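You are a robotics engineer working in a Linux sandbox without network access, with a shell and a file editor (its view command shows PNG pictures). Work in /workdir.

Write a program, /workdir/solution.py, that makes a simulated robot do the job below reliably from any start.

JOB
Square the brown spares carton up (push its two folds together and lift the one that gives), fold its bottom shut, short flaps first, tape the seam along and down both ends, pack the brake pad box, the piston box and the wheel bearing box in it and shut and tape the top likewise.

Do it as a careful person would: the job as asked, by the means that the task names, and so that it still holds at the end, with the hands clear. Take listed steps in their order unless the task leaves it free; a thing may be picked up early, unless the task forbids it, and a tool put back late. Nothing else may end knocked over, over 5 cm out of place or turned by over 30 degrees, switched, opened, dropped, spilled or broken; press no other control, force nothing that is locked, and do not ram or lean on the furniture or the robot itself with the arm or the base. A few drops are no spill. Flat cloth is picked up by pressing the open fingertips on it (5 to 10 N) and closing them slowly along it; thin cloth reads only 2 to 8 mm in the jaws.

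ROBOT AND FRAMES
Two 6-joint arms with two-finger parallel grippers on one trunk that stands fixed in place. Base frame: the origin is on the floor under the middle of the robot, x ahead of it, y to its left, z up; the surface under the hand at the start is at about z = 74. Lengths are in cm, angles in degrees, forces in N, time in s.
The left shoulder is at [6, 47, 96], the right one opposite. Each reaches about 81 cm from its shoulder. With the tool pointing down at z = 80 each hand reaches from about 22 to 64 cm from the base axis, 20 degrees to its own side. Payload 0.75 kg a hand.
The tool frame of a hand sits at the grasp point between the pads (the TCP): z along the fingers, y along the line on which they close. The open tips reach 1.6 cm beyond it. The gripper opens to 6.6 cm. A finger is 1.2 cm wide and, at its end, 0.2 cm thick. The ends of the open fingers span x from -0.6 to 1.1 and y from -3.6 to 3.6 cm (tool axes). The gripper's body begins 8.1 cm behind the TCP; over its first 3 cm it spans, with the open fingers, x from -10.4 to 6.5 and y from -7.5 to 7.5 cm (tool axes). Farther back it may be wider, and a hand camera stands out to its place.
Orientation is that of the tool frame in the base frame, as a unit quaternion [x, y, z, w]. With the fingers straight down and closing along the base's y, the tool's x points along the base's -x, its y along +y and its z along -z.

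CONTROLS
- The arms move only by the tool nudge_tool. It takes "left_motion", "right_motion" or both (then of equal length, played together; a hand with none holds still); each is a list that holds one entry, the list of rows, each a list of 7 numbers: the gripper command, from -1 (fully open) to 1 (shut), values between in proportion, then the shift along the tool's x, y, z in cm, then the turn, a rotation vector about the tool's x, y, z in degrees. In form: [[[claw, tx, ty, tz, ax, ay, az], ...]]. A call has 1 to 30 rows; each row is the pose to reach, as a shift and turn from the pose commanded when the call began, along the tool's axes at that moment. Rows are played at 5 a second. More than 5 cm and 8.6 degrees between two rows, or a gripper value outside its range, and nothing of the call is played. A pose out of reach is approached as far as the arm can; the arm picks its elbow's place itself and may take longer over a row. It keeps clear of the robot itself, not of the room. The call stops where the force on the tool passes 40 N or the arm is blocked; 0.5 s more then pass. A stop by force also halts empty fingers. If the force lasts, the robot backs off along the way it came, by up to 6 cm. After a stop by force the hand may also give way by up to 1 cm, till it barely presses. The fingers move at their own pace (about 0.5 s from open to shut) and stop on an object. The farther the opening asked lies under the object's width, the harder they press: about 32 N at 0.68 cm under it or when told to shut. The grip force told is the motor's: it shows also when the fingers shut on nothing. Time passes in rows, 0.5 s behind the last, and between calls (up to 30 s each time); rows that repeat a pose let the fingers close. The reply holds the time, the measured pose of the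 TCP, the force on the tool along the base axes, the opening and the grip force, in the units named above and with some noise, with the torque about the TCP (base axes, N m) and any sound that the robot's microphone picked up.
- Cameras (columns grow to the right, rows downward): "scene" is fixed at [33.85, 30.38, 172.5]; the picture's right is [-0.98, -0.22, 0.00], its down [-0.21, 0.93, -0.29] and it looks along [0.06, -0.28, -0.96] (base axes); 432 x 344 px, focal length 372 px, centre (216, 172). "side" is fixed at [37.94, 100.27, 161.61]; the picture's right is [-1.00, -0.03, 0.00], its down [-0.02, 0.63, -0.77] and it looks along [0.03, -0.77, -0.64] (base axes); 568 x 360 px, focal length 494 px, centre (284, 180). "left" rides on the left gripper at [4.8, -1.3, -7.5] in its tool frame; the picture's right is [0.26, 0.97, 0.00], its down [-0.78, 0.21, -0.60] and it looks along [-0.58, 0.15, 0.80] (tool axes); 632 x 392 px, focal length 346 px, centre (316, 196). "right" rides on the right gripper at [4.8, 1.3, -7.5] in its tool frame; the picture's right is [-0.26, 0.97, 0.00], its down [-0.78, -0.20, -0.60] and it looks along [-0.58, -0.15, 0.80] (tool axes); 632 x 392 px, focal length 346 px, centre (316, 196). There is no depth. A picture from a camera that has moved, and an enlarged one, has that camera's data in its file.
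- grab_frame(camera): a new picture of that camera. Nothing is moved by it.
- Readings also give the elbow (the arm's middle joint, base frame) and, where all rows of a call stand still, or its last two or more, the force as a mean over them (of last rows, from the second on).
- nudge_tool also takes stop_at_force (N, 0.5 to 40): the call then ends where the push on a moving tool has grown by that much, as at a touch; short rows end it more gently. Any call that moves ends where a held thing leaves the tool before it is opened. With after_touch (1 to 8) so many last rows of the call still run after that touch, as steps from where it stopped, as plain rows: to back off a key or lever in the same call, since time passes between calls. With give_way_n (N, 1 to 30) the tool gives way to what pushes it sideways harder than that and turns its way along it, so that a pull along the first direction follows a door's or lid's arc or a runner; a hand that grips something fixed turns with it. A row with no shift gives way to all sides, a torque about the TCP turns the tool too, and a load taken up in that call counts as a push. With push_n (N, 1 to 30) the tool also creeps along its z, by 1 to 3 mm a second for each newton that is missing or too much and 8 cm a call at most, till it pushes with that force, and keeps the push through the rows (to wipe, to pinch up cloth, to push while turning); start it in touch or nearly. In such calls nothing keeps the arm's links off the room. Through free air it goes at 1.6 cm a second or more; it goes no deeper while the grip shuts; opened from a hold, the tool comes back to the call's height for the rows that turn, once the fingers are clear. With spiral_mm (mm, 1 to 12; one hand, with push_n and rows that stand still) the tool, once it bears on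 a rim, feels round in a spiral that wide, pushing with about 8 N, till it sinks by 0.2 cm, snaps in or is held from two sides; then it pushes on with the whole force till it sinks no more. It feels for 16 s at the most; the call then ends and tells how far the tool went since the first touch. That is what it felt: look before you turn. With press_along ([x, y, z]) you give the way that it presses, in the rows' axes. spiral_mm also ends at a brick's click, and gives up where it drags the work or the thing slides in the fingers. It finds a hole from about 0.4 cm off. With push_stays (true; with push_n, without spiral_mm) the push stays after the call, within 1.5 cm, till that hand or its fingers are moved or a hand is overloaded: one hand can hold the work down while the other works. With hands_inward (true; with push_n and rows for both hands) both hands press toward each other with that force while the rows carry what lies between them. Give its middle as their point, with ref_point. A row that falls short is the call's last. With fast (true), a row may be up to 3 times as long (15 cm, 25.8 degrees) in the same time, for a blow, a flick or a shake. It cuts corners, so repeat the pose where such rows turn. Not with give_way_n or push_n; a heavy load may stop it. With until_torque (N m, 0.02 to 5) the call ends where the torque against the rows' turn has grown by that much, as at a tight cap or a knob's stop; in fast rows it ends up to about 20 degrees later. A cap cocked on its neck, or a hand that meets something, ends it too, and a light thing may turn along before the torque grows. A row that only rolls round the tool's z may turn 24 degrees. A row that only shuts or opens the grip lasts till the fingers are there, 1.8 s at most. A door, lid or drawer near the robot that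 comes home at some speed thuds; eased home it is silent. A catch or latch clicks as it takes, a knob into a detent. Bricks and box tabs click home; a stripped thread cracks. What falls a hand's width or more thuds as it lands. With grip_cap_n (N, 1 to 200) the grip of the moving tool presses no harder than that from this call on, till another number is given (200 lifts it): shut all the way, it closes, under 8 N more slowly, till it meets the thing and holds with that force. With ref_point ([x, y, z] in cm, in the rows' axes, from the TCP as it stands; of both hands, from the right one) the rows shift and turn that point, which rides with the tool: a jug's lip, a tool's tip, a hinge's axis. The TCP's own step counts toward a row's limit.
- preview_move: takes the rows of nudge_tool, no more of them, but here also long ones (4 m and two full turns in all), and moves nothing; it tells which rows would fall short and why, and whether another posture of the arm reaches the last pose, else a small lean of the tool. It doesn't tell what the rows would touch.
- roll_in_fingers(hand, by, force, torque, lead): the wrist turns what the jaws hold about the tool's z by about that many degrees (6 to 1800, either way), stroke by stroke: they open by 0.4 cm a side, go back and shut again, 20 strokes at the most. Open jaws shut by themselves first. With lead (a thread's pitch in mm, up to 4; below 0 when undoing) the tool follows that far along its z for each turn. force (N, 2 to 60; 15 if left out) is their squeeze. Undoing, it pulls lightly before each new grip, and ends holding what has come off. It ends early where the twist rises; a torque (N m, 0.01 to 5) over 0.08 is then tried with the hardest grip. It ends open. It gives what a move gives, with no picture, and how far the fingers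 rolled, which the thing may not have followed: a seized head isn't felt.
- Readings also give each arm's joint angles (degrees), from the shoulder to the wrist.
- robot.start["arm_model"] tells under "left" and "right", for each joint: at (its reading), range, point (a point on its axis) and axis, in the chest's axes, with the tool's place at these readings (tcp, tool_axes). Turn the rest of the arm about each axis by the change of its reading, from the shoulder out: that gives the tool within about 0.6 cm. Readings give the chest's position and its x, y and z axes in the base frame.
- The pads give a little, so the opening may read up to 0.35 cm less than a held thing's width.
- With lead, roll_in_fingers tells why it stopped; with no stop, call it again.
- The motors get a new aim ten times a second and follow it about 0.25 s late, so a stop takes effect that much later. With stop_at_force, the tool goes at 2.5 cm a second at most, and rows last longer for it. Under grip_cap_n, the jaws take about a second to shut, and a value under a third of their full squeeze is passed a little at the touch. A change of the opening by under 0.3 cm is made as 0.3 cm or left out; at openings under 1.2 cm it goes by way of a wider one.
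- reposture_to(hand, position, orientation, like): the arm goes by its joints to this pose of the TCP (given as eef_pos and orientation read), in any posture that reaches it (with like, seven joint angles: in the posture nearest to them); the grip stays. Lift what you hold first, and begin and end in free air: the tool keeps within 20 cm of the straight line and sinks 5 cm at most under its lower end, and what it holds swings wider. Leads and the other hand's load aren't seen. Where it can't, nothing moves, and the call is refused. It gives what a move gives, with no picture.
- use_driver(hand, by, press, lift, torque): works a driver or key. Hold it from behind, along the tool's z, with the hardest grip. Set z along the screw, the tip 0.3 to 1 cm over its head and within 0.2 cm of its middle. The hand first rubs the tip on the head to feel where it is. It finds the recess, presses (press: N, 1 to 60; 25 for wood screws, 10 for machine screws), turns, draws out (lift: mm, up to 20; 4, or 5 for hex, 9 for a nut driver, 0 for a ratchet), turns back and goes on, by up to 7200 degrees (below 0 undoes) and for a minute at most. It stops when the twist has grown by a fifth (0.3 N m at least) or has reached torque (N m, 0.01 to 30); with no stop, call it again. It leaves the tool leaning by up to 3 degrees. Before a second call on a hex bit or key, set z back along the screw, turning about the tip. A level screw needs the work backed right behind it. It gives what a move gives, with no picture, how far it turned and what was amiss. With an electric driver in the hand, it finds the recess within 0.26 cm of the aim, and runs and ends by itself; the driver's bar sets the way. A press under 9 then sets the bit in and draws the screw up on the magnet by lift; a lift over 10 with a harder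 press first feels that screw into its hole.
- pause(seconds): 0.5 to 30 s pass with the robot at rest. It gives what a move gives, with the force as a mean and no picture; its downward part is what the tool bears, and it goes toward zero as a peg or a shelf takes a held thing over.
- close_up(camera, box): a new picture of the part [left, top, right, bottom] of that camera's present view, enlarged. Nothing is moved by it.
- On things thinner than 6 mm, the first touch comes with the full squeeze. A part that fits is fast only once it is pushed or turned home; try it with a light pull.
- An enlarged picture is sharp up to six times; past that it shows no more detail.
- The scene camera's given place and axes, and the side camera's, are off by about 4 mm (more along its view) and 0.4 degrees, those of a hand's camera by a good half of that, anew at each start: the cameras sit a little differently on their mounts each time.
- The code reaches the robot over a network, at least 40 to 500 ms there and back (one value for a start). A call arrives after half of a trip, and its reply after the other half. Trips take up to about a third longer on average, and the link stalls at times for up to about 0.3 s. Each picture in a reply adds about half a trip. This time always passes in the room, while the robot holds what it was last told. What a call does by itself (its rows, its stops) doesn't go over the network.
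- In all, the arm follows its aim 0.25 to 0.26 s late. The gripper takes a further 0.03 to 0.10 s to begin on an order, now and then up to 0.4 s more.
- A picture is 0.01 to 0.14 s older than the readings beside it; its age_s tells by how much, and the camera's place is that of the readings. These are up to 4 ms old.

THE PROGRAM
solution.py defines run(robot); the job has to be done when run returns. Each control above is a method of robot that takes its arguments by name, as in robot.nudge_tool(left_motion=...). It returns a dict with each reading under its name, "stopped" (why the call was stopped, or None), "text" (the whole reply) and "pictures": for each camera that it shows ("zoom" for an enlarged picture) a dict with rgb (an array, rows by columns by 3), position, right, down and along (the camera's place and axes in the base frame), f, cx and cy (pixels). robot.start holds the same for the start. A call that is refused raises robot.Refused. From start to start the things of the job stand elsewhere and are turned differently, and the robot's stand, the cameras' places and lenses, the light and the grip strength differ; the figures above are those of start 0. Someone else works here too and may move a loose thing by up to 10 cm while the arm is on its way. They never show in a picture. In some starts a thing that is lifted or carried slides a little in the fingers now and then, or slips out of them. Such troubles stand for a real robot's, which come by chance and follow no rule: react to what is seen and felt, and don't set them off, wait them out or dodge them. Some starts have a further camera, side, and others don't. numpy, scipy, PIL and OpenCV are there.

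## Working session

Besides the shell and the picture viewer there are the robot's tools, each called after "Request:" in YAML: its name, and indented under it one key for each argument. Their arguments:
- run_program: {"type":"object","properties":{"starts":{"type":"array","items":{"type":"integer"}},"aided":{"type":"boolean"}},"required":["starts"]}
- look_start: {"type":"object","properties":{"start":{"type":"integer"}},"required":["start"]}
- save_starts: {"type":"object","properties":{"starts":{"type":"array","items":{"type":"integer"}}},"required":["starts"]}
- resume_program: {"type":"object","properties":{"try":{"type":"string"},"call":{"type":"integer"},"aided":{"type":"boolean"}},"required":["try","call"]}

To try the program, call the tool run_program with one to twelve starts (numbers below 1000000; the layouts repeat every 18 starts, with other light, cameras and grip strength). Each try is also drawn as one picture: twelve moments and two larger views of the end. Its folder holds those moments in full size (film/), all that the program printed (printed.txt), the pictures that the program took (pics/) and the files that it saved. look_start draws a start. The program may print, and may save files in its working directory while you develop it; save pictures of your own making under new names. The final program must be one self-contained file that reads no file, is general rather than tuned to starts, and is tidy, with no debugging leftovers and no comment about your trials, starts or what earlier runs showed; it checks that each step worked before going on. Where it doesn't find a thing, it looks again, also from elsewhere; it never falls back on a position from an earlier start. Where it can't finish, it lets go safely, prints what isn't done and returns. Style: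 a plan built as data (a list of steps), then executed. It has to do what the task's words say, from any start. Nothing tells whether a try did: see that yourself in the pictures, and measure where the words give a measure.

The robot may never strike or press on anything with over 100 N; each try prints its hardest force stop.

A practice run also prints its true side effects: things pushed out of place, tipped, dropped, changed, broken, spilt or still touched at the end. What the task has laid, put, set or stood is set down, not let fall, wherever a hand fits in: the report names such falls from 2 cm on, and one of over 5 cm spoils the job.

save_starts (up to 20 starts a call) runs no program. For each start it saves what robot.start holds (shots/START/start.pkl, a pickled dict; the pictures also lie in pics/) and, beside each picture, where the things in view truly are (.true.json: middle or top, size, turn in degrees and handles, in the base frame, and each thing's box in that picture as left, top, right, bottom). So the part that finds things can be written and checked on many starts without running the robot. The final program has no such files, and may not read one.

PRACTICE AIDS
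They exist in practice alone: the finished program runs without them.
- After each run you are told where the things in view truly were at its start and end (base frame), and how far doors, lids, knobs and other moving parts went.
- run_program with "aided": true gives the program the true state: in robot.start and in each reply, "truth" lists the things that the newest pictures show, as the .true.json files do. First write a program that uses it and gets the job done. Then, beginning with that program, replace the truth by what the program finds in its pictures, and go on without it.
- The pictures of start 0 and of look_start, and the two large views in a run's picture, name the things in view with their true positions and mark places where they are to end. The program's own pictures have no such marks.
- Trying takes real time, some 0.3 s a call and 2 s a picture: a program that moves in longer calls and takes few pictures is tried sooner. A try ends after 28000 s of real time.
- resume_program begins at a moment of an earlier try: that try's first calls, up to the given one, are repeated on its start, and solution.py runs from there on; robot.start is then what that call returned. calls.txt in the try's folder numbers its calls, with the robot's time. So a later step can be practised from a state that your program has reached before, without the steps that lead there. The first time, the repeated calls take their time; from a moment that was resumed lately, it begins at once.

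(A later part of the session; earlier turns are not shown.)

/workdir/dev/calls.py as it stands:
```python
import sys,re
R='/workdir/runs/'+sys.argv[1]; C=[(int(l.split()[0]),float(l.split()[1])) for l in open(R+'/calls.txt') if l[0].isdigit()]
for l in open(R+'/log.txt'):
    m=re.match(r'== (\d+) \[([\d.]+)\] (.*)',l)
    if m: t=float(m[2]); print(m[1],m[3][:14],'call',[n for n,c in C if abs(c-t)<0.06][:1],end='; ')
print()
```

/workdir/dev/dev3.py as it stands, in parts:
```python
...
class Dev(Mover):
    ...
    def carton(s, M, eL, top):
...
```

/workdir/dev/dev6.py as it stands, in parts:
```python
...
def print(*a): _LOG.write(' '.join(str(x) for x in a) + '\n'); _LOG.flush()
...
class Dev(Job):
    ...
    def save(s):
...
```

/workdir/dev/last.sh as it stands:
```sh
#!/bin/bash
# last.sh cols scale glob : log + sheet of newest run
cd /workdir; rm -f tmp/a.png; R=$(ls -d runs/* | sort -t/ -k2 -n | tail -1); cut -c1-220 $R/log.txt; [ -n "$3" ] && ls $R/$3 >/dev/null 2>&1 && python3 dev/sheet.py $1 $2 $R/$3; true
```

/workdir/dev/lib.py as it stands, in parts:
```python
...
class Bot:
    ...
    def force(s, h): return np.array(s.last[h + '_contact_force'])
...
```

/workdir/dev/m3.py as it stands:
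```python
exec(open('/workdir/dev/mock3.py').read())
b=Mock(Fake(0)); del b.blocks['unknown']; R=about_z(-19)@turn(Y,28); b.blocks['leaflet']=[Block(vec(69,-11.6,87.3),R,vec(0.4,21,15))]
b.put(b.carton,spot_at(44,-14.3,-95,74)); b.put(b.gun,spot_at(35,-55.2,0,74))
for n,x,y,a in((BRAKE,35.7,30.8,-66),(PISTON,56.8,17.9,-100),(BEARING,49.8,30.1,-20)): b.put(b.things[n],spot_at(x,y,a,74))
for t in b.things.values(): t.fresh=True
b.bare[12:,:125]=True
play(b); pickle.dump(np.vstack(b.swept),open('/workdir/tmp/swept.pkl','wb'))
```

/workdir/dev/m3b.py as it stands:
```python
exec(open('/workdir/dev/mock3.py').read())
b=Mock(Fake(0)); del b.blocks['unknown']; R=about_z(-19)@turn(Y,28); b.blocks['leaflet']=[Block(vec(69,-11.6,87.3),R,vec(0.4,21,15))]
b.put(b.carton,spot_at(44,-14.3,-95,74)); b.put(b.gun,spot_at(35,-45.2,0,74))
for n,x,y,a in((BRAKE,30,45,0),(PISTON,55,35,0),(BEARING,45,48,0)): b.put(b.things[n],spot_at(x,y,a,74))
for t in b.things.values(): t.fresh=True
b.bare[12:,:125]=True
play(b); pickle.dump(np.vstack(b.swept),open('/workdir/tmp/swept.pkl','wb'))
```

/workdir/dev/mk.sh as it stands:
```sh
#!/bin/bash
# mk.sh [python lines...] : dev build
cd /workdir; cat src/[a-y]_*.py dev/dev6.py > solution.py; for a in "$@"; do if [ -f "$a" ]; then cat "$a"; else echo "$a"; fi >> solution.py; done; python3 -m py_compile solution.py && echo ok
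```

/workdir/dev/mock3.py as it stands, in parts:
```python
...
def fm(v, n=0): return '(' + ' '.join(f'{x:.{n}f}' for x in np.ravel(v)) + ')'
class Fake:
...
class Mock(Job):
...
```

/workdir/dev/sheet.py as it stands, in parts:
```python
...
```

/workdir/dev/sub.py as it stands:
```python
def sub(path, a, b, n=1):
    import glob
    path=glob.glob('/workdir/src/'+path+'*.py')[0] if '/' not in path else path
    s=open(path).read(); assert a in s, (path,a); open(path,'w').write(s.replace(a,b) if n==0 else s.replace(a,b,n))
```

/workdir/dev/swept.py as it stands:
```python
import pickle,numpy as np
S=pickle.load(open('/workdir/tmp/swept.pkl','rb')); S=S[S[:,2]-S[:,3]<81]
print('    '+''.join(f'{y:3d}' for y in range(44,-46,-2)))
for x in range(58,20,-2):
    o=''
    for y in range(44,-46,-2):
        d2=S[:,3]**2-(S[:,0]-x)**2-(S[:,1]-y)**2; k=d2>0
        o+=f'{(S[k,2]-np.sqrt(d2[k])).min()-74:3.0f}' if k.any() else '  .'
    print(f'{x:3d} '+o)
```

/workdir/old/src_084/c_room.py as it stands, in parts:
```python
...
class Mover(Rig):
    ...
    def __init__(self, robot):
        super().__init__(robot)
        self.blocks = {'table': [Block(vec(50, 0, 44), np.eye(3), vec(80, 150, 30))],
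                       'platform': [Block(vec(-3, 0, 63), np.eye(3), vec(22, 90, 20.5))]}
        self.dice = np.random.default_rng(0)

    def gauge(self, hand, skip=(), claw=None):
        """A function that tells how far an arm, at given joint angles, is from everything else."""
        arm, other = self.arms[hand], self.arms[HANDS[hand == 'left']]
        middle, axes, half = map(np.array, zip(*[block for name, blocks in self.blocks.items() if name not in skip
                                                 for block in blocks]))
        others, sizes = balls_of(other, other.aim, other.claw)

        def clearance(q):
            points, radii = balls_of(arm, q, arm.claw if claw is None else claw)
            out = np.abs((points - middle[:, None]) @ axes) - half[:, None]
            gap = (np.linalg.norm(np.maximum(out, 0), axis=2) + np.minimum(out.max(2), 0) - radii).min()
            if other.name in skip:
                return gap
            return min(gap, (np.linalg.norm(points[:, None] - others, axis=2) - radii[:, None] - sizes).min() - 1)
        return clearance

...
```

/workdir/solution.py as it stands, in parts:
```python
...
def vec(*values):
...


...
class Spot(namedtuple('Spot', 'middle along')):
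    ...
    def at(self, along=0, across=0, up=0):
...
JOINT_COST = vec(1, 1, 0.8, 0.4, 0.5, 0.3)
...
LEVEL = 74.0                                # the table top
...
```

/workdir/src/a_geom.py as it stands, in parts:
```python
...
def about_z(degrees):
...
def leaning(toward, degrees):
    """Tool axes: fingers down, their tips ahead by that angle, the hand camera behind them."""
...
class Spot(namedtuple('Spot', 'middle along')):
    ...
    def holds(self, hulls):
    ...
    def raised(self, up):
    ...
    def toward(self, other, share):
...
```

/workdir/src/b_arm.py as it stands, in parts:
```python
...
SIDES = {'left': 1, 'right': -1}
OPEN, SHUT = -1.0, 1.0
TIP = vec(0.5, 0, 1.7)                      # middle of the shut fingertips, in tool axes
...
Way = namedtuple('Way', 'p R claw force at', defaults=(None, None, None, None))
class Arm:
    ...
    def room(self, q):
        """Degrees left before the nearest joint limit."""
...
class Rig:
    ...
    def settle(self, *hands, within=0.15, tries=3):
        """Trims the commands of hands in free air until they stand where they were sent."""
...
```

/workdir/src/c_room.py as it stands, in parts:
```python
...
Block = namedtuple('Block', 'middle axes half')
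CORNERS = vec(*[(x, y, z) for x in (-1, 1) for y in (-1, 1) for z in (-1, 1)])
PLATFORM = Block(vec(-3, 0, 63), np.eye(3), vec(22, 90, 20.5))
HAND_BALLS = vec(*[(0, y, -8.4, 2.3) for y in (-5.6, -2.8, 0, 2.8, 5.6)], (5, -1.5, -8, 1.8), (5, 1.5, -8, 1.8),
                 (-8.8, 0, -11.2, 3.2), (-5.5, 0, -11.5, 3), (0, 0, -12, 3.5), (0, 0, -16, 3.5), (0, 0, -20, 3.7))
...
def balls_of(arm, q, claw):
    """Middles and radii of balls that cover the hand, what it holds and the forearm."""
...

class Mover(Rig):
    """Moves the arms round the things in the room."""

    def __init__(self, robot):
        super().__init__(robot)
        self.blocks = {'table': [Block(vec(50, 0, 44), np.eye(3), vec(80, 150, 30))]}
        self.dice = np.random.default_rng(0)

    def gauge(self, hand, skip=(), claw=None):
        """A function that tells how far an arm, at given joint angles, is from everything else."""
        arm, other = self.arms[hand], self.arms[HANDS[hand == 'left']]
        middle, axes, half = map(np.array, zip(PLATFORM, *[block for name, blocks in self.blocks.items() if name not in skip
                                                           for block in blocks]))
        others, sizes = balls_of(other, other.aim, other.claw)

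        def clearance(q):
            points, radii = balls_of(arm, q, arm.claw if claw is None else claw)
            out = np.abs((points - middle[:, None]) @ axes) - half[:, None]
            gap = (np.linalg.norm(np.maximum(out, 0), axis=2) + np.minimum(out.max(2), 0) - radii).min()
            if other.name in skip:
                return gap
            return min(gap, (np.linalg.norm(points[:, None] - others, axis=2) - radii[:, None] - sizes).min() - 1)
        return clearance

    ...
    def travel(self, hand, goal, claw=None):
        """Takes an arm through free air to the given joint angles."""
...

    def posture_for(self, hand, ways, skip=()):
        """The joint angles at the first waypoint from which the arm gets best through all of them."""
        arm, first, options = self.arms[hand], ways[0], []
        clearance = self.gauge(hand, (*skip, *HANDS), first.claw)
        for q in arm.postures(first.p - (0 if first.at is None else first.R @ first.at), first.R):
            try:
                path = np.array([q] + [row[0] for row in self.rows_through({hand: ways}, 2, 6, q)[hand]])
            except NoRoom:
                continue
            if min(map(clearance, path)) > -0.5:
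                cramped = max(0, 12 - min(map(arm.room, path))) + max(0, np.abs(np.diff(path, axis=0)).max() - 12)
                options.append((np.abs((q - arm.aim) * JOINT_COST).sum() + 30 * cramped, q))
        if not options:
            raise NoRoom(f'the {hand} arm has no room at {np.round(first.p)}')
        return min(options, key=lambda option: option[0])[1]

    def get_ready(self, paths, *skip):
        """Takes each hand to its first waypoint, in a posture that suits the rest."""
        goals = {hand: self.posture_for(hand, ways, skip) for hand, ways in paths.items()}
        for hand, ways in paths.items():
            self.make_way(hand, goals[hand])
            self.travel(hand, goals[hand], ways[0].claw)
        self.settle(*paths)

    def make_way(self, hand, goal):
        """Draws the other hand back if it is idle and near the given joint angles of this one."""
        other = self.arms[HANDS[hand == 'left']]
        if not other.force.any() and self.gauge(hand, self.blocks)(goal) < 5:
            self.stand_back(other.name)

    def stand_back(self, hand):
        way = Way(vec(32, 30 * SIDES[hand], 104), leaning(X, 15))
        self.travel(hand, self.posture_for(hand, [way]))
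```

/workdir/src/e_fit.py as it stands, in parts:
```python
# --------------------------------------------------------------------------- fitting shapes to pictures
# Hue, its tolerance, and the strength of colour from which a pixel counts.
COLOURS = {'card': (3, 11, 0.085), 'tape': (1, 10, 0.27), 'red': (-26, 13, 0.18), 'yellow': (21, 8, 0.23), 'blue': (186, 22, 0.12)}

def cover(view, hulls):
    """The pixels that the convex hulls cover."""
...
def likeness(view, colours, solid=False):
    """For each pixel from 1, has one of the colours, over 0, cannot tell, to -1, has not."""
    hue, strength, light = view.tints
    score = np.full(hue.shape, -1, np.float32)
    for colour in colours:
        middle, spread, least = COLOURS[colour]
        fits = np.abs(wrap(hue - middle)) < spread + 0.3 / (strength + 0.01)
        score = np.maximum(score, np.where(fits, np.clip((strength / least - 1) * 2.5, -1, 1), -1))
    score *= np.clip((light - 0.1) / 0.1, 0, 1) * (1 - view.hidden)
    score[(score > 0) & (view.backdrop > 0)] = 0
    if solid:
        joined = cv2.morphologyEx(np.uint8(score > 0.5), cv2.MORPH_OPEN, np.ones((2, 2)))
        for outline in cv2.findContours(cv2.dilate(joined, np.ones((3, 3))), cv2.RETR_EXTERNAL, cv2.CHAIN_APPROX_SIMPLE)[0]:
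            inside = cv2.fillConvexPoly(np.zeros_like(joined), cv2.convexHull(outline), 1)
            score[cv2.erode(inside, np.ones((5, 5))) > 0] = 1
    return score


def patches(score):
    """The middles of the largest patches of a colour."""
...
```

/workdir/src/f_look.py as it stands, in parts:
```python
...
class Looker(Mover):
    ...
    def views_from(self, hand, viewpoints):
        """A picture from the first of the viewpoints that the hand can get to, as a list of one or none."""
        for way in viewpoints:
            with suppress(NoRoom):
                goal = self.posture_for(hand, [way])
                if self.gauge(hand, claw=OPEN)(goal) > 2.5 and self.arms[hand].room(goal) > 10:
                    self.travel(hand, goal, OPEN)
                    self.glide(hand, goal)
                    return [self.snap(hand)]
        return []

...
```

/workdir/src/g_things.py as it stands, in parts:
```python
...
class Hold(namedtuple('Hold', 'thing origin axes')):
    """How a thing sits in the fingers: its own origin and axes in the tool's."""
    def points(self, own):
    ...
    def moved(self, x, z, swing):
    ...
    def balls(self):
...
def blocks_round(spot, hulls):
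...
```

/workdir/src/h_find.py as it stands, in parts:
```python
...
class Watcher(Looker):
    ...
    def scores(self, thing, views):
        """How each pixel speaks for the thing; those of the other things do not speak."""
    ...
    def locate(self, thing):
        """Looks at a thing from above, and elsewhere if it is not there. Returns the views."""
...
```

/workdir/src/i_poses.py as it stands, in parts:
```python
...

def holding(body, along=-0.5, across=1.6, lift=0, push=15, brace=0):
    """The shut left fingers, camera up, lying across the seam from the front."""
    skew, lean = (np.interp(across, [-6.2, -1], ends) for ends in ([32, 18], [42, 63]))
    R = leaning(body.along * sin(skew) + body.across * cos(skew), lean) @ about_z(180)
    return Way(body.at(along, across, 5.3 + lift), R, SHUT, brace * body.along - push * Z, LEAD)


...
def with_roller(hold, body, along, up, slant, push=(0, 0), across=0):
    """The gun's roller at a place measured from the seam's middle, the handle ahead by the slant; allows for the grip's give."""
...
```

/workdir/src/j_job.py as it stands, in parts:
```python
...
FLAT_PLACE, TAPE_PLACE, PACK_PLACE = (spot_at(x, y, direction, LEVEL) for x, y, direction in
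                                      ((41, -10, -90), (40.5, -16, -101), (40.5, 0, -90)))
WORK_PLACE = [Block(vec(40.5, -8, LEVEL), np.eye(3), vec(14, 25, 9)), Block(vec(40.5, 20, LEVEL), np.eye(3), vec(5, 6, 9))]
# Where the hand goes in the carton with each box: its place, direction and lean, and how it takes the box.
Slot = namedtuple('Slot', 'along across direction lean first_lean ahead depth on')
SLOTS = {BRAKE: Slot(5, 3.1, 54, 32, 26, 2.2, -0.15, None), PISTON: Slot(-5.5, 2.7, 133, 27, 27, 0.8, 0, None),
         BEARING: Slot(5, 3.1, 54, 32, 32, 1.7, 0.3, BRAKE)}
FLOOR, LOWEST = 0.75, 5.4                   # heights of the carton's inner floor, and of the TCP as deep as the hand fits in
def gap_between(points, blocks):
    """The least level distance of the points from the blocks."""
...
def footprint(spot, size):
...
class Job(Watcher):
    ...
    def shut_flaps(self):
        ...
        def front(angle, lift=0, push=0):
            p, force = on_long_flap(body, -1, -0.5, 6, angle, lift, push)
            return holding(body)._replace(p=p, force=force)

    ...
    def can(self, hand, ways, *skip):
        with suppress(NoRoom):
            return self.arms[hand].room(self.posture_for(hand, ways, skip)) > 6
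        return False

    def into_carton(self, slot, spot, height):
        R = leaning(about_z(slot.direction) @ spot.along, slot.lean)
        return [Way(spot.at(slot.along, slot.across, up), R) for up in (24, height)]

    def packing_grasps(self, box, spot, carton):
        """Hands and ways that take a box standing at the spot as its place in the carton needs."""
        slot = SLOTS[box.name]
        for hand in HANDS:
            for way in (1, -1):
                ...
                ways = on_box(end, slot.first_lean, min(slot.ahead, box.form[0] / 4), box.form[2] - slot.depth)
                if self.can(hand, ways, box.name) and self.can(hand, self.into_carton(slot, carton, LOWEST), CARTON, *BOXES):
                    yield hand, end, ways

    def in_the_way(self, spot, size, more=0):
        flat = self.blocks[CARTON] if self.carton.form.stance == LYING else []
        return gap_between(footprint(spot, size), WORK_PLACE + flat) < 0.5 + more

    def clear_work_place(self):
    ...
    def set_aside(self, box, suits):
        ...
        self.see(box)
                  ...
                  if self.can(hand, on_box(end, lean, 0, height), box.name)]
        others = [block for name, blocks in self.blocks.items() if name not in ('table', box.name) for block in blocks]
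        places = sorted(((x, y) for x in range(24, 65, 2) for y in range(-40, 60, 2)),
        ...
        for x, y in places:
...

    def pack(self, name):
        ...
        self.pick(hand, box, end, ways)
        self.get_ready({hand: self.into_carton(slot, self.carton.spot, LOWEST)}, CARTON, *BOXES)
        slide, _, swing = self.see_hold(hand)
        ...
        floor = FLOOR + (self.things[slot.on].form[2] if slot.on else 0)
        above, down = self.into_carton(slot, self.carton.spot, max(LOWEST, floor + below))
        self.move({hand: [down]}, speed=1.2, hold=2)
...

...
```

```bash
cd /workdir; python3 - <<'E'
exec(open('/workdir/dev/sub.py').read())
s=open('/workdir/src/c_room.py').read()
a=s.index("    def get_ready(")
s=s[:a]+'''    def get_ready(self, paths, *skip):
        """Takes each hand to its first waypoint, in a posture that suits the rest."""
        goals = {hand: self.posture_for(hand, ways, skip) for hand, ways in paths.items()}
        self.make_way(*next(iter(goals.items())))
        for hand, ways in paths.items():
            self.travel(hand, goals[hand], ways[0].claw)
        self.settle(*paths)

    def make_way(self, hand, goal):
        """Draws the other hand back if it is idle and near the given joint angles of this one."""
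        arm, other = self.arms[hand], self.arms[OTHER[hand]]
        if not other.force.any() and between(balls_of(arm, goal, OPEN), balls_of(other, other.aim, other.claw)) < 8:
            self.stand_back(other.name)

    def stand_back(self, hand):
        self.travel(hand, self.posture_for(hand, [Way(vec(32, 30 * SIDES[hand], 104), leaning(X, 15))]))
'''
open('/workdir/src/c_room.py','w').write(s)
sub('c_','''        middle, axes, half = map(np.array, zip(PLATFORM, *[block for name, blocks in self.blocks.items() if name not in skip
                                                           for block in blocks]))
        others, sizes = balls_of(other, other.aim, other.claw)
''','''        middle, axes, half = map(np.array, zip(*[block for name, blocks in self.blocks.items() if name not in skip
                                                 for block in blocks]))
        others = balls_of(other, other.aim, other.claw)
''')
sub('c_','''            if other.name in skip:
                return gap
            return min(gap, (np.linalg.norm(points[:, None] - others, axis=2) - radii[:, None] - sizes).min() - 1)
''','''            return gap if other.name in skip else min(gap, between((points, radii), others) - 1)
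''')
sub('c_',"PLATFORM = Block(vec(-3, 0, 63), np.eye(3), vec(22, 90, 20.5))\n","")
sub('c_',"vec(80, 150, 30))]}","vec(80, 150, 30))],\n                       'platform': [Block(vec(-3, 0, 63), np.eye(3), vec(22, 90, 20.5))]}")
sub('c_',"class Mover(",'''def between(these, those):
    """The gap between two sets of balls."""
    return (np.linalg.norm(these[0][:, None] - those[0], axis=2) - these[1][:, None] - those[1]).min()


class Mover(''')
sub('c_',"HANDS[hand == 'left']","OTHER[hand]"); sub('f_',"HANDS[hand == 'left']","OTHER[hand]")
sub('b_',"OPEN, SHUT =","OTHER = {'left': 'right', 'right': 'left'}\nOPEN, SHUT =")
sub('j_',"if name not in ('table', box.name)","if name not in ('table', 'platform', box.name)")
E
python3 dev/m3b.py; python3 dev/swept.py | cut -c1-80 | sed -n '1p;4,18p'
```

```text
square the carton up: rows 242 cpu 0.2
stand it bottom up: rows 165 cpu 0.2
fold its bottom shut: rows 373 cpu 0.4
   ['start_strip:255', 'tape:204'] right clear -1.9 jump 1 reach 58.9 room 18 (51 33 38 -10 95 61) (48 19 54 -5 85 61)
   ['start_strip:261', 'tape:204'] left clear -1.8 jump 5 reach 57.1 room 16 (70 54 50 -65 40 -100) (71 45 55 -27 45 -139)
tape its bottom: rows 692 cpu 0.4
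   ['carry:85', 'turn_over:135'] right clear 0.2 jump 1 reach 41.4 room 19 (22 51 105 -74 -83 113) (17 50 108 -78 -85 112)
   ['turn_over:136'] right clear 0.2 jump 5 reach 58.5 room 16 (17 50 108 -78 -85 112) (45 26 42 20 110 30)
turn it over: rows 220 cpu 0.2
   ['grasp:304', 'pick:323'] left clear 2.3 jump 70 reach 17.6 room 16 (8 -15 162 155 -8 -148) (7 10 158 12 -14 -6)
   ['pick:324', 'pack:409'] left clear 3.4 jump 76 reach 18.3 room 20 (7 10 158 12 -14 -6) (7 -8 156 155 -7 -149)
pack the brake pad box: rows 194 cpu 0.1
TROUBLE pack the piston box the left arm has no room at [43.  6. 98.] ['pack:410']
     44 42 40 38 36 34 32 30 28 26 24 22 20 18 16 14 12 10  8  6  4  2  0 -2 -4 
 54   .  .  .  .  .  .  .  .  .  .  .  .  .  .  .  .  .  .  .  .  .  .  .  .  . 
 52   .  .  .  .  .  .  .  .  6  6  6  6  .  .  .  .  .  .  .  .  .  .  .  .  . 
 50   .  .  .  .  .  .  .  .  6  6  6  6  9  .  .  .  .  .  .  6  7  .  .  .  . 
 48   .  .  .  .  .  .  .  8  6  6  6  6  5  5  5  6  8  .  7  6  6  7  .  .  . 
 46   .  .  .  .  8  8  8  .  6  6  6  6  5  5  4  6  6  6  3  8  .  .  .  .  . 
 44   .  .  .  6  6  6  6  6  6  6  3  2  2  2  3  3  4  5  1  1  1  4  4  6  . 
 42   .  .  .  6  5  5  5  6  6  2  1  1  1  1  2  2  1  1  2  2  2  4  4  5  5 
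 40   .  .  .  7  6  6  6  6  6  6  2  1  1  1  2  2  1  1  3  7  .  .  .  .  6 
 38   .  .  .  .  .  .  8  8  8  8  3  2  2  2  3  3  4  5  6  7  .  .  .  .  . 
 36   .  .  .  .  .  .  .  .  .  7  6  6  5  5  4  6  6  6  6  7  .  .  .  .  . 
 34   .  .  .  .  .  .  .  .  .  .  .  6  5  5  5  6  6  6  6  7  .  .  .  .  . 
 32   .  .  .  .  .  .  .  .  .  .  .  .  .  .  .  .  .  8  8  .  .  .  .  .  . 
 30   .  .  .  .  .  .  .  .  .  .  .  .  .  .  .  .  .  .  .  .  .  .  .  .  . 
 28   .  .  .  .  .  .  .  .  .  .  .  .  .  .  .  .  .  .  .  .  .  .  .  .  . 
 26   .  .  .  .  .  .  .  .  .  .  .  .  .  .  .  .  .  .  .  .  .  .  .  .  . 
```

```bash
cd /workdir; python3 - <<'E'
exec(open('/workdir/dev/sub.py').read())
sub('c_','''    def posture_for(self, hand, ways, skip=()):''','''    def posture_for(self, hand, ways, skip=(), room=0):''')
sub('c_','''            if min(map(clearance, path)) > -0.5:
                cramped = max(0, 12 - min(map(arm.room, path))) + max(0, np.abs(np.diff(path, axis=0)).max() - 12)
                options.append((np.abs((q - arm.aim) * JOINT_COST).sum() + 30 * cramped, q))
''','''            left, jump = min(map(arm.room, path)), np.abs(np.diff(path, axis=0)).max()
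            if left > room and jump < 25 and min(map(clearance, path)) > -0.5:
                options.append((np.abs((q - arm.aim) * JOINT_COST).sum() + 30 * (max(0, 12 - left) + max(0, jump - 12)), q))
''')
sub('j_','''            return self.arms[hand].room(self.posture_for(hand, ways, skip)) > 6
''','''            return self.posture_for(hand, ways, skip, 6) is not None
''')
sub('f_',"goal = self.posture_for(hand, [way])\n                if self.gauge(hand, claw=OPEN)(goal) > 2.5 and self.arms[hand].room(goal) > 10:","goal = self.posture_for(hand, [way], room=10)\n                if self.gauge(hand, claw=OPEN)(goal) > 2.5:")
sub('j_',"self.carton.spot, LOWEST)}, CARTON, *BOXES)","self.carton.spot, LOWEST)}, CARTON, 'table')")
sub('j_',"LOWEST), CARTON, *BOXES):","LOWEST), CARTON, box.name):")
sub('j_',"WORK_PLACE = [Block(vec(40.5, -8, LEVEL), np.eye(3), vec(14, 25, 9)), Block(vec(40.5, 20, LEVEL), np.eye(3), vec(5, 6, 9))]",
 "WORK_PLACE = [Block(vec(41, -12, LEVEL), np.eye(3), vec(14, 23.5, 9)), Block(vec(41, 19, LEVEL), np.eye(3), vec(5.5, 8, 9))]")
sub('j_','''        flat = self.blocks[CARTON] if self.carton.form.stance == LYING else []
        return gap_between(footprint(spot, size), WORK_PLACE + flat) < 0.5 + more
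''','''        track = [block for share in (0, 0.33, 0.67, 1)
                 for block in blocks_round(self.carton.spot.toward(FLAT_PLACE, share), [np.vstack(self.carton.shape)])]
        return gap_between(footprint(spot, size), WORK_PLACE + track) < 0.5 + more
''')
E
python3 dev/m3b.py;  python3 dev/m3.py | grep -v "rows"; dev/mk.sh
```

```text
square the carton up: rows 242 cpu 0.3
stand it bottom up: rows 165 cpu 0.2
fold its bottom shut: rows 373 cpu 0.4
   ['start_strip:255', 'tape:204'] right clear -1.9 jump 1 reach 58.9 room 18 (51 33 38 -10 95 61) (48 19 54 -5 85 61)
   ['start_strip:261', 'tape:204'] left clear -1.8 jump 5 reach 57.1 room 16 (70 54 50 -65 40 -100) (71 45 55 -27 45 -139)
tape its bottom: rows 692 cpu 0.4
   ['carry:85', 'turn_over:135'] right clear 0.2 jump 1 reach 41.4 room 19 (22 51 105 -74 -83 113) (17 50 108 -78 -85 112)
   ['turn_over:136'] right clear 0.2 jump 5 reach 58.5 room 16 (17 50 108 -78 -85 112) (45 26 42 20 110 30)
turn it over: rows 220 cpu 0.2
     park brake pad box left (30 45) -> (30 44) 30
pack the brake pad box: rows 245 cpu 0.2
   ['pack:411'] left clear 9.0 jump 3 reach 60.0 room 7 (16 25 101 -15 29 28) (57 52 27 -27 105 94)
   ['pack:418'] left clear 15.5 jump 4 reach 60.0 room 7 (57 52 27 -27 105 94) (57 56 53 -27 78 108)
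   ['release:318', 'pack:419'] left clear 15.5 jump 5 reach 60.0 room 7 (57 56 53 -27 78 108) (57 52 27 -27 105 94)
   ['pack:421'] left clear 16.0 jump 5 reach 60.0 room 7 (57 52 27 -27 105 94) (63 27 41 -20 110 -60)
pack the piston box: rows 168 cpu 0.2
     park wheel bearing box left (45 48) -> (44 48) -30
pack the wheel bearing box: rows 257 cpu 0.2
fold its top shut: rows 394 cpu 0.6
   ['start_strip:255', 'tape:204'] right clear -1.9 jump 1 reach 55.4 room 39 (51 29 59 -10 79 64) (48 17 72 -5 70 62)
   ['start_strip:261', 'tape:204'] left clear -1.8 jump 6 reach 56.8 room 10 (70 60 52 -74 38 -88) (71 49 61 -32 36 -131)
tape its top: rows 681 cpu 0.5
take the hands away: rows 47 cpu 0.0
     park brake pad box left (36 31) -> (36 32) 0
   ['start_strip:255', 'tape:204'] right clear -1.9 jump 1 reach 58.9 room 18 (51 33 38 -10 95 61) (48 19 54 -5 85 61)
   ['start_strip:261', 'tape:204'] left clear -1.8 jump 5 reach 57.1 room 16 (70 54 50 -65 40 -100) (71 45 55 -27 45 -139)
   ['pack:411'] left clear 6.0 jump 3 reach 60.0 room 7 (22 51 53 28 72 -86) (57 52 27 -27 105 94)
   ['pack:418'] left clear 15.5 jump 4 reach 60.0 room 7 (57 52 27 -27 105 94) (57 56 53 -27 78 108)
   ['release:318', 'pack:419'] left clear 15.5 jump 5 reach 60.0 room 7 (57 56 53 -27 78 108) (57 52 27 -27 105 94)
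   ['pack:421'] left clear 16.0 jump 5 reach 60.0 room 7 (57 52 27 -27 105 94) (63 27 41 -20 110 -60)
   ['start_strip:255', 'tape:204'] right clear -1.9 jump 1 reach 55.4 room 39 (51 29 59 -10 79 64) (48 17 72 -5 70 62)
   ['start_strip:261', 'tape:204'] left clear -1.8 jump 6 reach 56.8 room 10 (70 60 52 -74 38 -88) (71 49 61 -32 36 -131)
ok
```

```bash
cd /workdir; python3 - <<'E'
exec(open('/workdir/dev/sub.py').read())
sub('j_',"BRAKE: Slot(5, 3.1, 54, 32, 26, 2.2, -0.15, None), PISTON: Slot(-5.5, 2.7, 133, 27, 27, 0.8, 0, None)","BRAKE: Slot(-5, 3.1, 126, 32, 26, 2.2, -0.15, None), PISTON: Slot(5.5, 2.7, 47, 27, 27, 0.8, 0, None)")
sub('j_',"BEARING: Slot(5, 3.1, 54,","BEARING: Slot(-5, 3.1, 126,")
sub('j_',"(40.5, 0, -90)","(40.5, 0.5, -90)")
sub('j_',"skip, 6) is not None","skip, 8) is not None")
sub('j_','''    def into_carton(self, slot, spot, height):
        R = leaning(about_z(slot.direction) @ spot.along, slot.lean)
        return [Way(spot.at(slot.along, slot.across, up), R) for up in (24, height)]
''','''    def into_carton(self, box, spot, height=LOWEST):
        slot = SLOTS[box.name]
        R = leaning(about_z(slot.direction) @ spot.along, slot.lean)
        return [Way(spot.at(slot.along, slot.across, up), R) for up in (19 + box.form[2], height)]
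''')
sub('j_',"self.into_carton(slot, carton, LOWEST)","self.into_carton(box, carton)")
sub('j_',"self.into_carton(slot, self.carton.spot, LOWEST)","self.into_carton(box, self.carton.spot)")
sub('j_',"self.into_carton(slot, self.carton.spot, max","self.into_carton(box, self.carton.spot, max")
E
cat > dev/m5.py <<'E'
exec(open('/workdir/dev/mock3.py').read())
b=Mock(Fake(0)); del b.blocks['unknown'],b.blocks['leaflet']; l,r=b.arms['left'],b.arms['right']
R=leaning(X,4); r.hold=Hold(b.gun,R.T@vec(-1.6,0,-3.1),R.T).moved(0,0,101); print(r.hold.points(vec(0,0,2.9)),r.hold.pivot)
body=TAPE_PLACE.raised(12.55)
for al in (-0.5,0.5,1.5):
  ql=b.posture_for('left',[holding(body,al)]*2,('table',))
  for a,u,s in ((-14.2,-1,28),(-13,-4.8,18),(-11.85,-4.8,18),(-13.2,-5.6,15),(-11.85,-5.6,15),(-11.85,-1.2,23),(-9,1,24)):
    qr=b.posture_for('right',[with_roller(r.hold,body,a,u,s)]*2); A,B=balls_of(l,ql,SHUT),balls_of(r,qr,SHUT)
    D=np.linalg.norm(A[0][:,None]-B[0],axis=2)-A[1][:,None]-B[1]; i,j=np.unravel_index(D.argmin(),D.shape)
    print(al,a,u,s,'gap %.1f'%D.min(),'left ball',i,fm((A[0][i]-body.middle)@body.axes),'right ball',j,fm((B[0][j]-body.middle)@body.axes))
E
python3 dev/m5.py; python3 dev/m3.py | grep -v "rows"
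```

```text
[-0.2  0.  -1.6] 105.00000000000001
-0.5 -14.2 -1 28 gap 1.4 left ball 8 (-9 -5 10) right ball 25 (-13 -2 11)
-0.5 -13 -4.8 18 gap 1.6 left ball 8 (-9 -5 10) right ball 25 (-13 -2 8)
-0.5 -11.85 -4.8 18 gap 0.8 left ball 8 (-9 -5 10) right ball 25 (-12 -2 8)
-0.5 -13.2 -5.6 15 gap 2.4 left ball 8 (-9 -5 10) right ball 25 (-14 -2 7)
-0.5 -11.85 -5.6 15 gap 1.4 left ball 8 (-9 -5 10) right ball 25 (-13 -1 7)
-0.5 -11.85 -1.2 23 gap 0.2 left ball 8 (-9 -5 10) right ball 25 (-12 -1 11)
-0.5 -9 1 24 gap -0.7 left ball 8 (-9 -5 10) right ball 26 (-9 -1 10)
0.5 -14.2 -1 28 gap 2.2 left ball 8 (-8 -5 10) right ball 25 (-13 -2 11)
0.5 -13 -4.8 18 gap 2.4 left ball 8 (-8 -5 10) right ball 25 (-13 -2 8)
0.5 -11.85 -4.8 18 gap 1.5 left ball 8 (-8 -5 10) right ball 25 (-12 -2 8)
0.5 -13.2 -5.6 15 gap 3.1 left ball 8 (-8 -5 10) right ball 25 (-14 -2 7)
0.5 -11.85 -5.6 15 gap 2.1 left ball 8 (-8 -5 10) right ball 25 (-13 -1 7)
0.5 -11.85 -1.2 23 gap 0.8 left ball 8 (-8 -5 10) right ball 25 (-12 -1 11)
0.5 -9 1 24 gap -0.4 left ball 8 (-8 -5 10) right ball 26 (-9 -1 10)
1.5 -14.2 -1 28 gap 3.1 left ball 8 (-7 -5 10) right ball 25 (-13 -2 11)
1.5 -13 -4.8 18 gap 3.2 left ball 8 (-7 -5 10) right ball 25 (-13 -2 8)
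1.5 -11.85 -4.8 18 gap 2.3 left ball 8 (-7 -5 10) right ball 25 (-12 -2 8)
1.5 -13.2 -5.6 15 gap 4.0 left ball 8 (-7 -5 10) right ball 25 (-14 -2 7)
1.5 -11.85 -5.6 15 gap 2.9 left ball 8 (-7 -5 10) right ball 25 (-13 -1 7)
1.5 -11.85 -1.2 23 gap 1.6 left ball 8 (-7 -5 10) right ball 25 (-12 -1 11)
1.5 -9 1 24 gap 0.0 left ball 8 (-7 -5 10) right ball 26 (-9 -1 10)
     park brake pad box left (36 31) -> (36 32) 0
   ['start_strip:255', 'tape:204'] right clear -1.9 jump 1 reach 58.9 room 18 (51 33 38 -10 95 61) (48 19 54 -5 85 61)
   ['start_strip:261', 'tape:204'] left clear -1.8 jump 5 reach 57.1 room 16 (70 54 50 -65 40 -100) (71 45 55 -27 45 -139)
   ['pack:412'] left clear 6.0 jump 3 reach 59.8 room 10 (22 51 53 28 72 -86) (56 44 41 -6 69 14)
   ['start_strip:255', 'tape:204'] right clear -1.9 jump 1 reach 55.4 room 39 (51 29 59 -10 79 64) (48 17 72 -5 70 62)
   ['start_strip:261', 'tape:204'] left clear -1.8 jump 6 reach 56.8 room 10 (70 60 52 -74 38 -88) (71 49 61 -32 36 -131)
```

```bash
cd /workdir; sed -i 's/def holding(body, along=-0.5,/def holding(body, along=0.3,/' src/i_poses.py; sed -i 's/on_long_flap(body, -1, -0.5, 6,/on_long_flap(body, -1, 0.3, 6,/' src/j_job.py; dev/mk.sh
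```

```text
ok
```

Request:
run_program:
  starts: [0]
  aided: true

```text
start 0: the program ran to its end; ended at 245 s after 114 calls; force stops 0; side effects: none; picture: runs/085_start0/film.png
truly, at the start (base frame, cm): brown spares carton middle [44.7, -6.8, 74.2], turned -95.0 degrees; brake pad box middle [35.7, 30.8, 75.5], turned -66.0 degrees; brown spares carton inside top [40.2, -6.5, 81.8], turned -95.0 degrees; piston box middle [56.8, 17.9, 76.6], turned -100.0 degrees; wheel bearing box middle [49.8, 30.1, 75.4], turned -20.0 degrees; brown spares carton left bottom flap middle [36.5, -3.1, 74.8], turned to 0.0 degrees (shut 90.0, open 0.0); brown spares carton front bottom flap middle [35.8, -6.1, 74.2], turned to 0.0 degrees (shut 90.0, open 0.0); brown spares carton left wall middle [44.9, -3.8, 74.8], turned to 2.0 degrees (shut 90.0, open 0.0); brown spares carton back bottom flap middle [34.5, -21.0, 75.1], turned to 0.0 degrees (shut 90.0, open 0.0); brown spares carton back wall middle [43.3, -21.8, 75.1], turned to 178.0 degrees (shut 90.0, open 0.0); brown spares carton left top flap middle [53.4, -4.6, 74.8], turned to 0.0 degrees (shut 90.0, open 0.0); brown spares carton front top flap middle [53.5, -7.6, 74.2], turned to 0.0 degrees (shut 90.0, open 0.0); brown spares carton back top flap middle [52.2, -22.6, 75.1], turned to 0.0 degrees (shut 90.0, open 0.0); leaflet middle [71.5, -12.5, 87.3], turned -109.0 degrees
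truly, at the end (base frame, cm): brown spares carton middle [44.7, -6.8, 74.2], turned -95.0 degrees; brake pad box middle [35.7, 30.8, 75.5], turned -66.0 degrees; brown spares carton inside top [40.2, -6.5, 81.8], turned -95.0 degrees; piston box middle [56.8, 17.9, 76.6], turned -100.0 degrees; wheel bearing box middle [49.8, 30.1, 75.4], turned -20.0 degrees; brown spares carton back bottom flap middle [34.5, -21.0, 75.1], turned to 0.0 degrees (shut 90.0, open 0.0); brown spares carton back wall middle [43.3, -21.8, 75.1], turned to 178.0 degrees (shut 90.0, open 0.0); brown spares carton left bottom flap middle [36.5, -3.1, 74.8], turned to 0.0 degrees (shut 90.0, open 0.0); brown spares carton left wall middle [44.9, -3.8, 74.8], turned to 2.0 degrees (shut 90.0, open 0.0); brown spares carton back top flap middle [52.2, -22.6, 75.1], turned to 0.0 degrees (shut 90.0, open 0.0); brown spares carton front bottom flap middle [35.8, -6.1, 74.2], turned to 0.0 degrees (shut 90.0, open 0.0); brown spares carton left top flap middle [53.4, -4.6, 74.8], turned to 0.0 degrees (shut 90.0, open 0.0); red tape gun middle [44.4, -43.5, 76.9], turned 0.0 degrees; brown spares carton front top flap middle [53.5, -7.6, 74.2], turned to 0.0 degrees (shut 90.0, open 0.0); leaflet middle [71.5, -12.5, 87.3], turned -109.0 degrees
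truly, parts that move: brown spares carton left bottom flap turns from 90 (shut) to 0 (open) degrees: 0 at the start, 0 to 0 on the way, 0 at the end; brown spares carton front bottom flap turns from 90 (shut) to 0 (open) degrees: 0 at the start, 0 to 0 on the way, 0 at the end; brown spares carton left wall turns from 90 (shut) to 0 (open) degrees: 2 at the start, 2 to 2 on the way, 2 at the end; brown spares carton back bottom flap turns from 90 (shut) to 0 (open) degrees: 0 at the start, 0 to 0 on the way, 0 at the end; brown spares carton back wall turns from 90 (shut) to 0 (open) degrees: 178 at the start, 178 to 178 on the way, 178 at the end; brown spares carton left top flap turns from 90 (shut) to 0 (open) degrees: 0 at the start, 0 to 0 on the way, 0 at the end; brown spares carton front top flap turns from 90 (shut) to 0 (open) degrees: 0 at the start, 0 to 0 on the way, 0 at the end; brown spares carton back top flap turns from 90 (shut) to 0 (open) degrees: 0 at the start, 0 to 0 on the way, 0 at the end
reached step 2 of 13
```

```bash
cd /workdir; dev/last.sh 3 0.6 'v0[12]*.jpg' | head -60
```

```text
== 0 [0.0] calibrate the arms
== 1 [95.8] find the things
  [128] v19 ok carton 2 (43.6 -14.0 -94.7) err(-0.40 0.32 0.30) mis 0.003 firm 2267
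  [128] v19 ok tape g  (34.9 -44.8 -0.5) err(-0.10 0.38 -0.51) mis 0.042 firm 1006
  [128] v19 ok brake   (35.0 31.2 114.5) err(-0.74 0.39 0.45) mis 0.001 firm 194
  [128] v19 ok piston  (56.2 18.4 80.8) err(-0.60 0.48 0.85) mis 0.002 firm 204
  [128] v19 ok wheel   (49.2 30.6 161.6) err(-0.59 0.51 1.63) mis 0.023 firm 118
== 2 [128.4] square the carton up
  [139] v20 confirm brake  8567/14821 err(-0.74 0.39 0.45)
Trouble at "square the carton up": the brake pad box is not where it was seen
  [156] v22 ok carton 2 (43.6 -13.9 -94.7) err(-0.38 0.41 0.26) mis 0.002 firm 750 next 12 -5529 W(2) b(0 0 0 0) t(0 nan 0 0)
  [162] v23 ok brake   (35.0 31.2 115.0) err(-0.70 0.38 1.01) mis 0.004 firm 94
  [175] v24 confirm brake  8333/14349 err(-0.70 0.38 1.01)
Trouble at "square the carton up": the brake pad box is not where it was seen
  [191] v26 ok carton 2 (43.6 -13.8 -94.8) err(-0.37 0.47 0.24) mis 0.001 firm 826 next 12 -5484 W(2) b(0 0 0 0) t(0 nan 0 0)
  [198] v27 ok brake   (35.0 31.1 113.4) err(-0.67 0.35 -0.56) mis 0.004 firm 34
  [208] v28 confirm brake  8255/14313 err(-0.67 0.35 -0.56)
Trouble at "square the carton up": the brake pad box is not where it was seen
  [224] v30 ok carton 2 (43.6 -13.8 -94.8) err(-0.35 0.45 0.21) mis 0.002 firm 765 next 12 -5505 W(2) b(0 0 0 0) t(0 nan 0 0)
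  [230] v31 ok brake   (35.0 31.2 116.0) err(-0.71 0.44 2.03) mis 0.003 firm 45
  [243] v32 confirm brake  8113/14390 err(-0.71 0.44 2.03)
Trouble at "square the carton up": the brake pad box is not where it was seen
GAVE UP
real 212 clock 245.3
```

View /workdir/tmp/a.png

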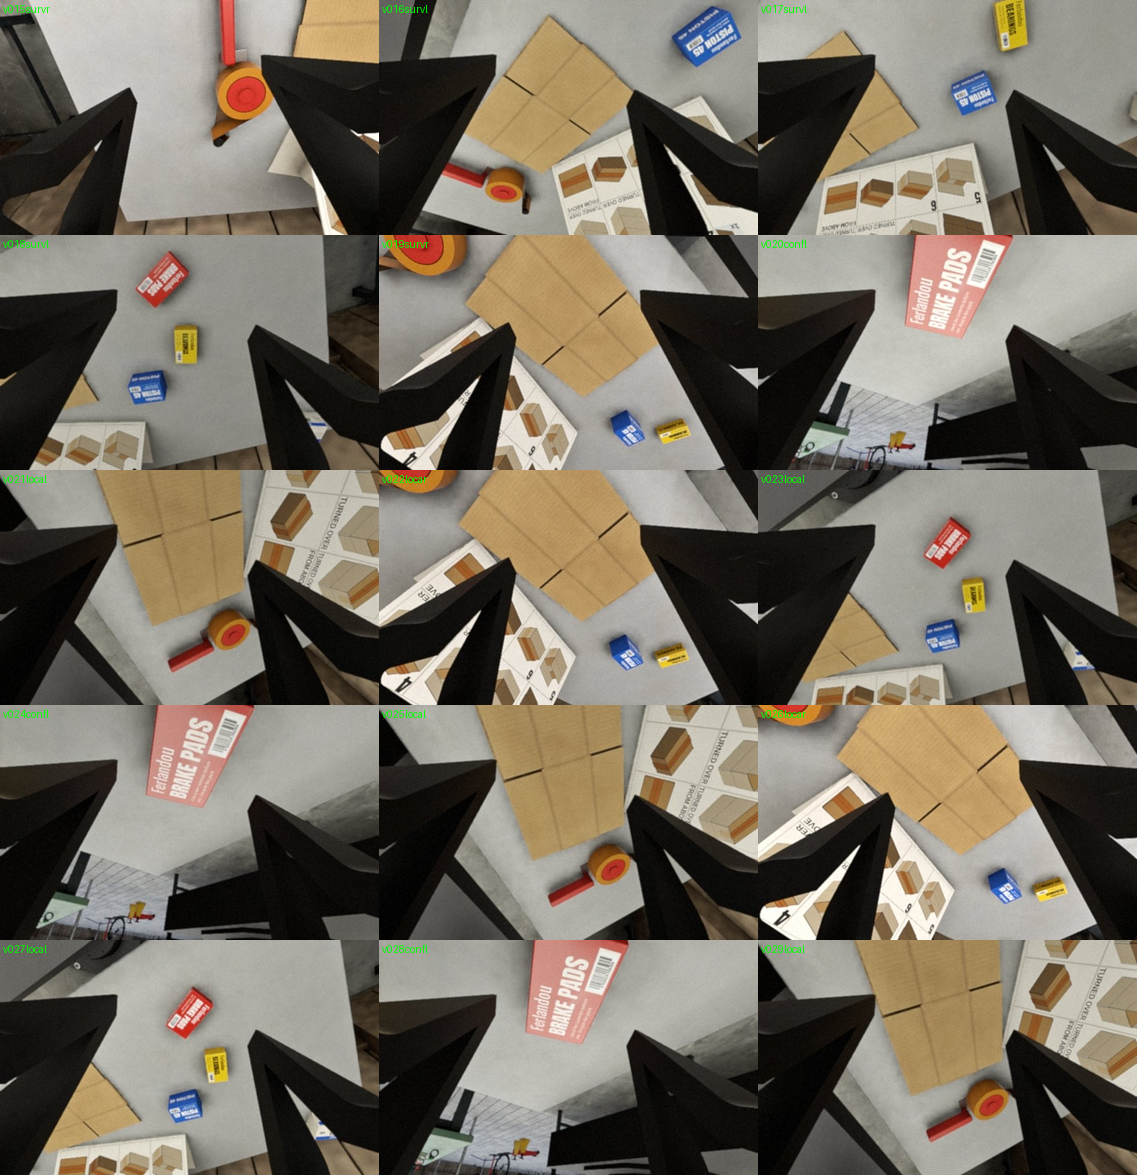

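```bash
cd /workdir; python3 - <<'E'
exec(open('/workdir/dev/sub.py').read())
sub('e_',"""# Hue, its tolerance, and the strength of colour from which a pixel counts.
COLOURS = {'card': (3, 11, 0.085), 'tape': (1, 10, 0.27), 'red': (-26, 13, 0.18), 'yellow': (21, 8, 0.23), 'blue': (186, 22, 0.12)}""",
"""# Hue, its tolerance, and the least strength of colour with which a pixel counts.
COLOURS = {'card': (3, 11, 0.07), 'tape': (1, 10, 0.27), 'red': (-26, 13, 0.06), 'yellow': (21, 8, 0.1), 'blue': (186, 22, 0.07)}""")
sub('e_',"""        score = np.maximum(score, np.where(fits, np.clip((strength / least - 1) * 2.5, -1, 1), -1))
""","""        level = np.maximum(least, 0.45 * cv2.dilate(np.float32(strength * fits * (light > 0.2)), np.ones((5, 5))))
        score = np.maximum(score, np.where(fits, np.clip((strength / level - 1) * 2.5, -1, 1), -1))
""")
sub('e_',"    return score\n\n\ndef patches","    return np.float32(score)\n\n\ndef patches")
E
cat > cal/load.py <<'E'
import pickle,time,glob,sys,types,builtins
for f in sorted(glob.glob('/workdir/src/[a-y]_*.py')): exec(compile(open(f).read(),f.split('/')[-1],'exec'))
from PIL import Image
np.set_printoptions(precision=2, suppress=True, linewidth=170)
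def fm(v, n=1): return '(' + ' '.join(f'{x:.{n}f}' for x in np.ravel(v)) + ')'
G=globals()
class U(pickle.Unpickler):
    def find_class(s,m,n): return G[n] if n in G and 'run_path' in m else super().find_class(m,n)
class Fake:
    Refused=KeyError
    def __init__(s,k=0): s.start=pickle.load(open(f'/workdir/shots/{k}/start.pkl','rb'))
W=Job(Fake())
def load(run):
    run=glob.glob(f'/workdir/runs/{run}*')[0] if '_start' not in run else '/workdir/runs/'+run
    arms,vlog,bare=U(open(f'{run}/views.pkl','rb')).load(); W.bare=bare
    for d in vlog: d['view'].locate()
    return {d['n']:d for d in vlog}
def at(d):
    W.blocks=dict(d['blocks'])
    for n,(s,f) in d['things'].items(): W.things[n].spot,W.things[n].form=s,f
    return d['view']
def outline(view,hulls,img=None,col=(0,255,0)):
    img=view.rgb.copy() if img is None else img; m=cover(view,hulls)
    cv2.drawContours(img,cv2.findContours(m,cv2.RETR_LIST,cv2.CHAIN_APPROX_NONE)[0],-1,col,1); return img
def grey(score): return np.uint8(127*(1+score[...,None]*np.ones(3)))
def sheet(ims,cols,scale=1):
    ims=[cv2.resize(i,None,fx=scale,fy=scale,interpolation=cv2.INTER_AREA) for i in ims]; ims+=[0*ims[0]]*(-len(ims)%cols)
    Image.fromarray(np.vstack([np.hstack(ims[i:i+cols]) for i in range(0,len(ims),cols)])).save('/workdir/tmp/a.png')
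def show(L,items,cols=4,scale=0.5):
    ims=[]
    for n,name in items:
        v=at(L[n]); t=W.things[name]; h=L[n]['hold']
        hulls=[v.tool[0]+h.points(x)@v.tool[1].T for x in t.shape] if h else t.spot.holds(t.shape) if t.spot else []
        ims+=[outline(v,hulls),outline(v,hulls,grey(W.scores(t,[v])[0]))]
    sheet(ims,cols,scale)
E
cat > cal/t4.py <<'E'
exec(open('/workdir/cal/load.py').read())
L=load('085'); h,s,l=L[20]['view'].tints; print(h[60:140:20,250],s[60:140:20,250])
show(L,[(20,BRAKE),(23,BRAKE),(23,BEARING),(23,PISTON),(21,CARTON),(21,GUN)])
E
python3 cal/t4.py
```

```text
[ 11.77 -16.69 -24.69 -27.46] [0.01 0.03 0.17 0.16]
```

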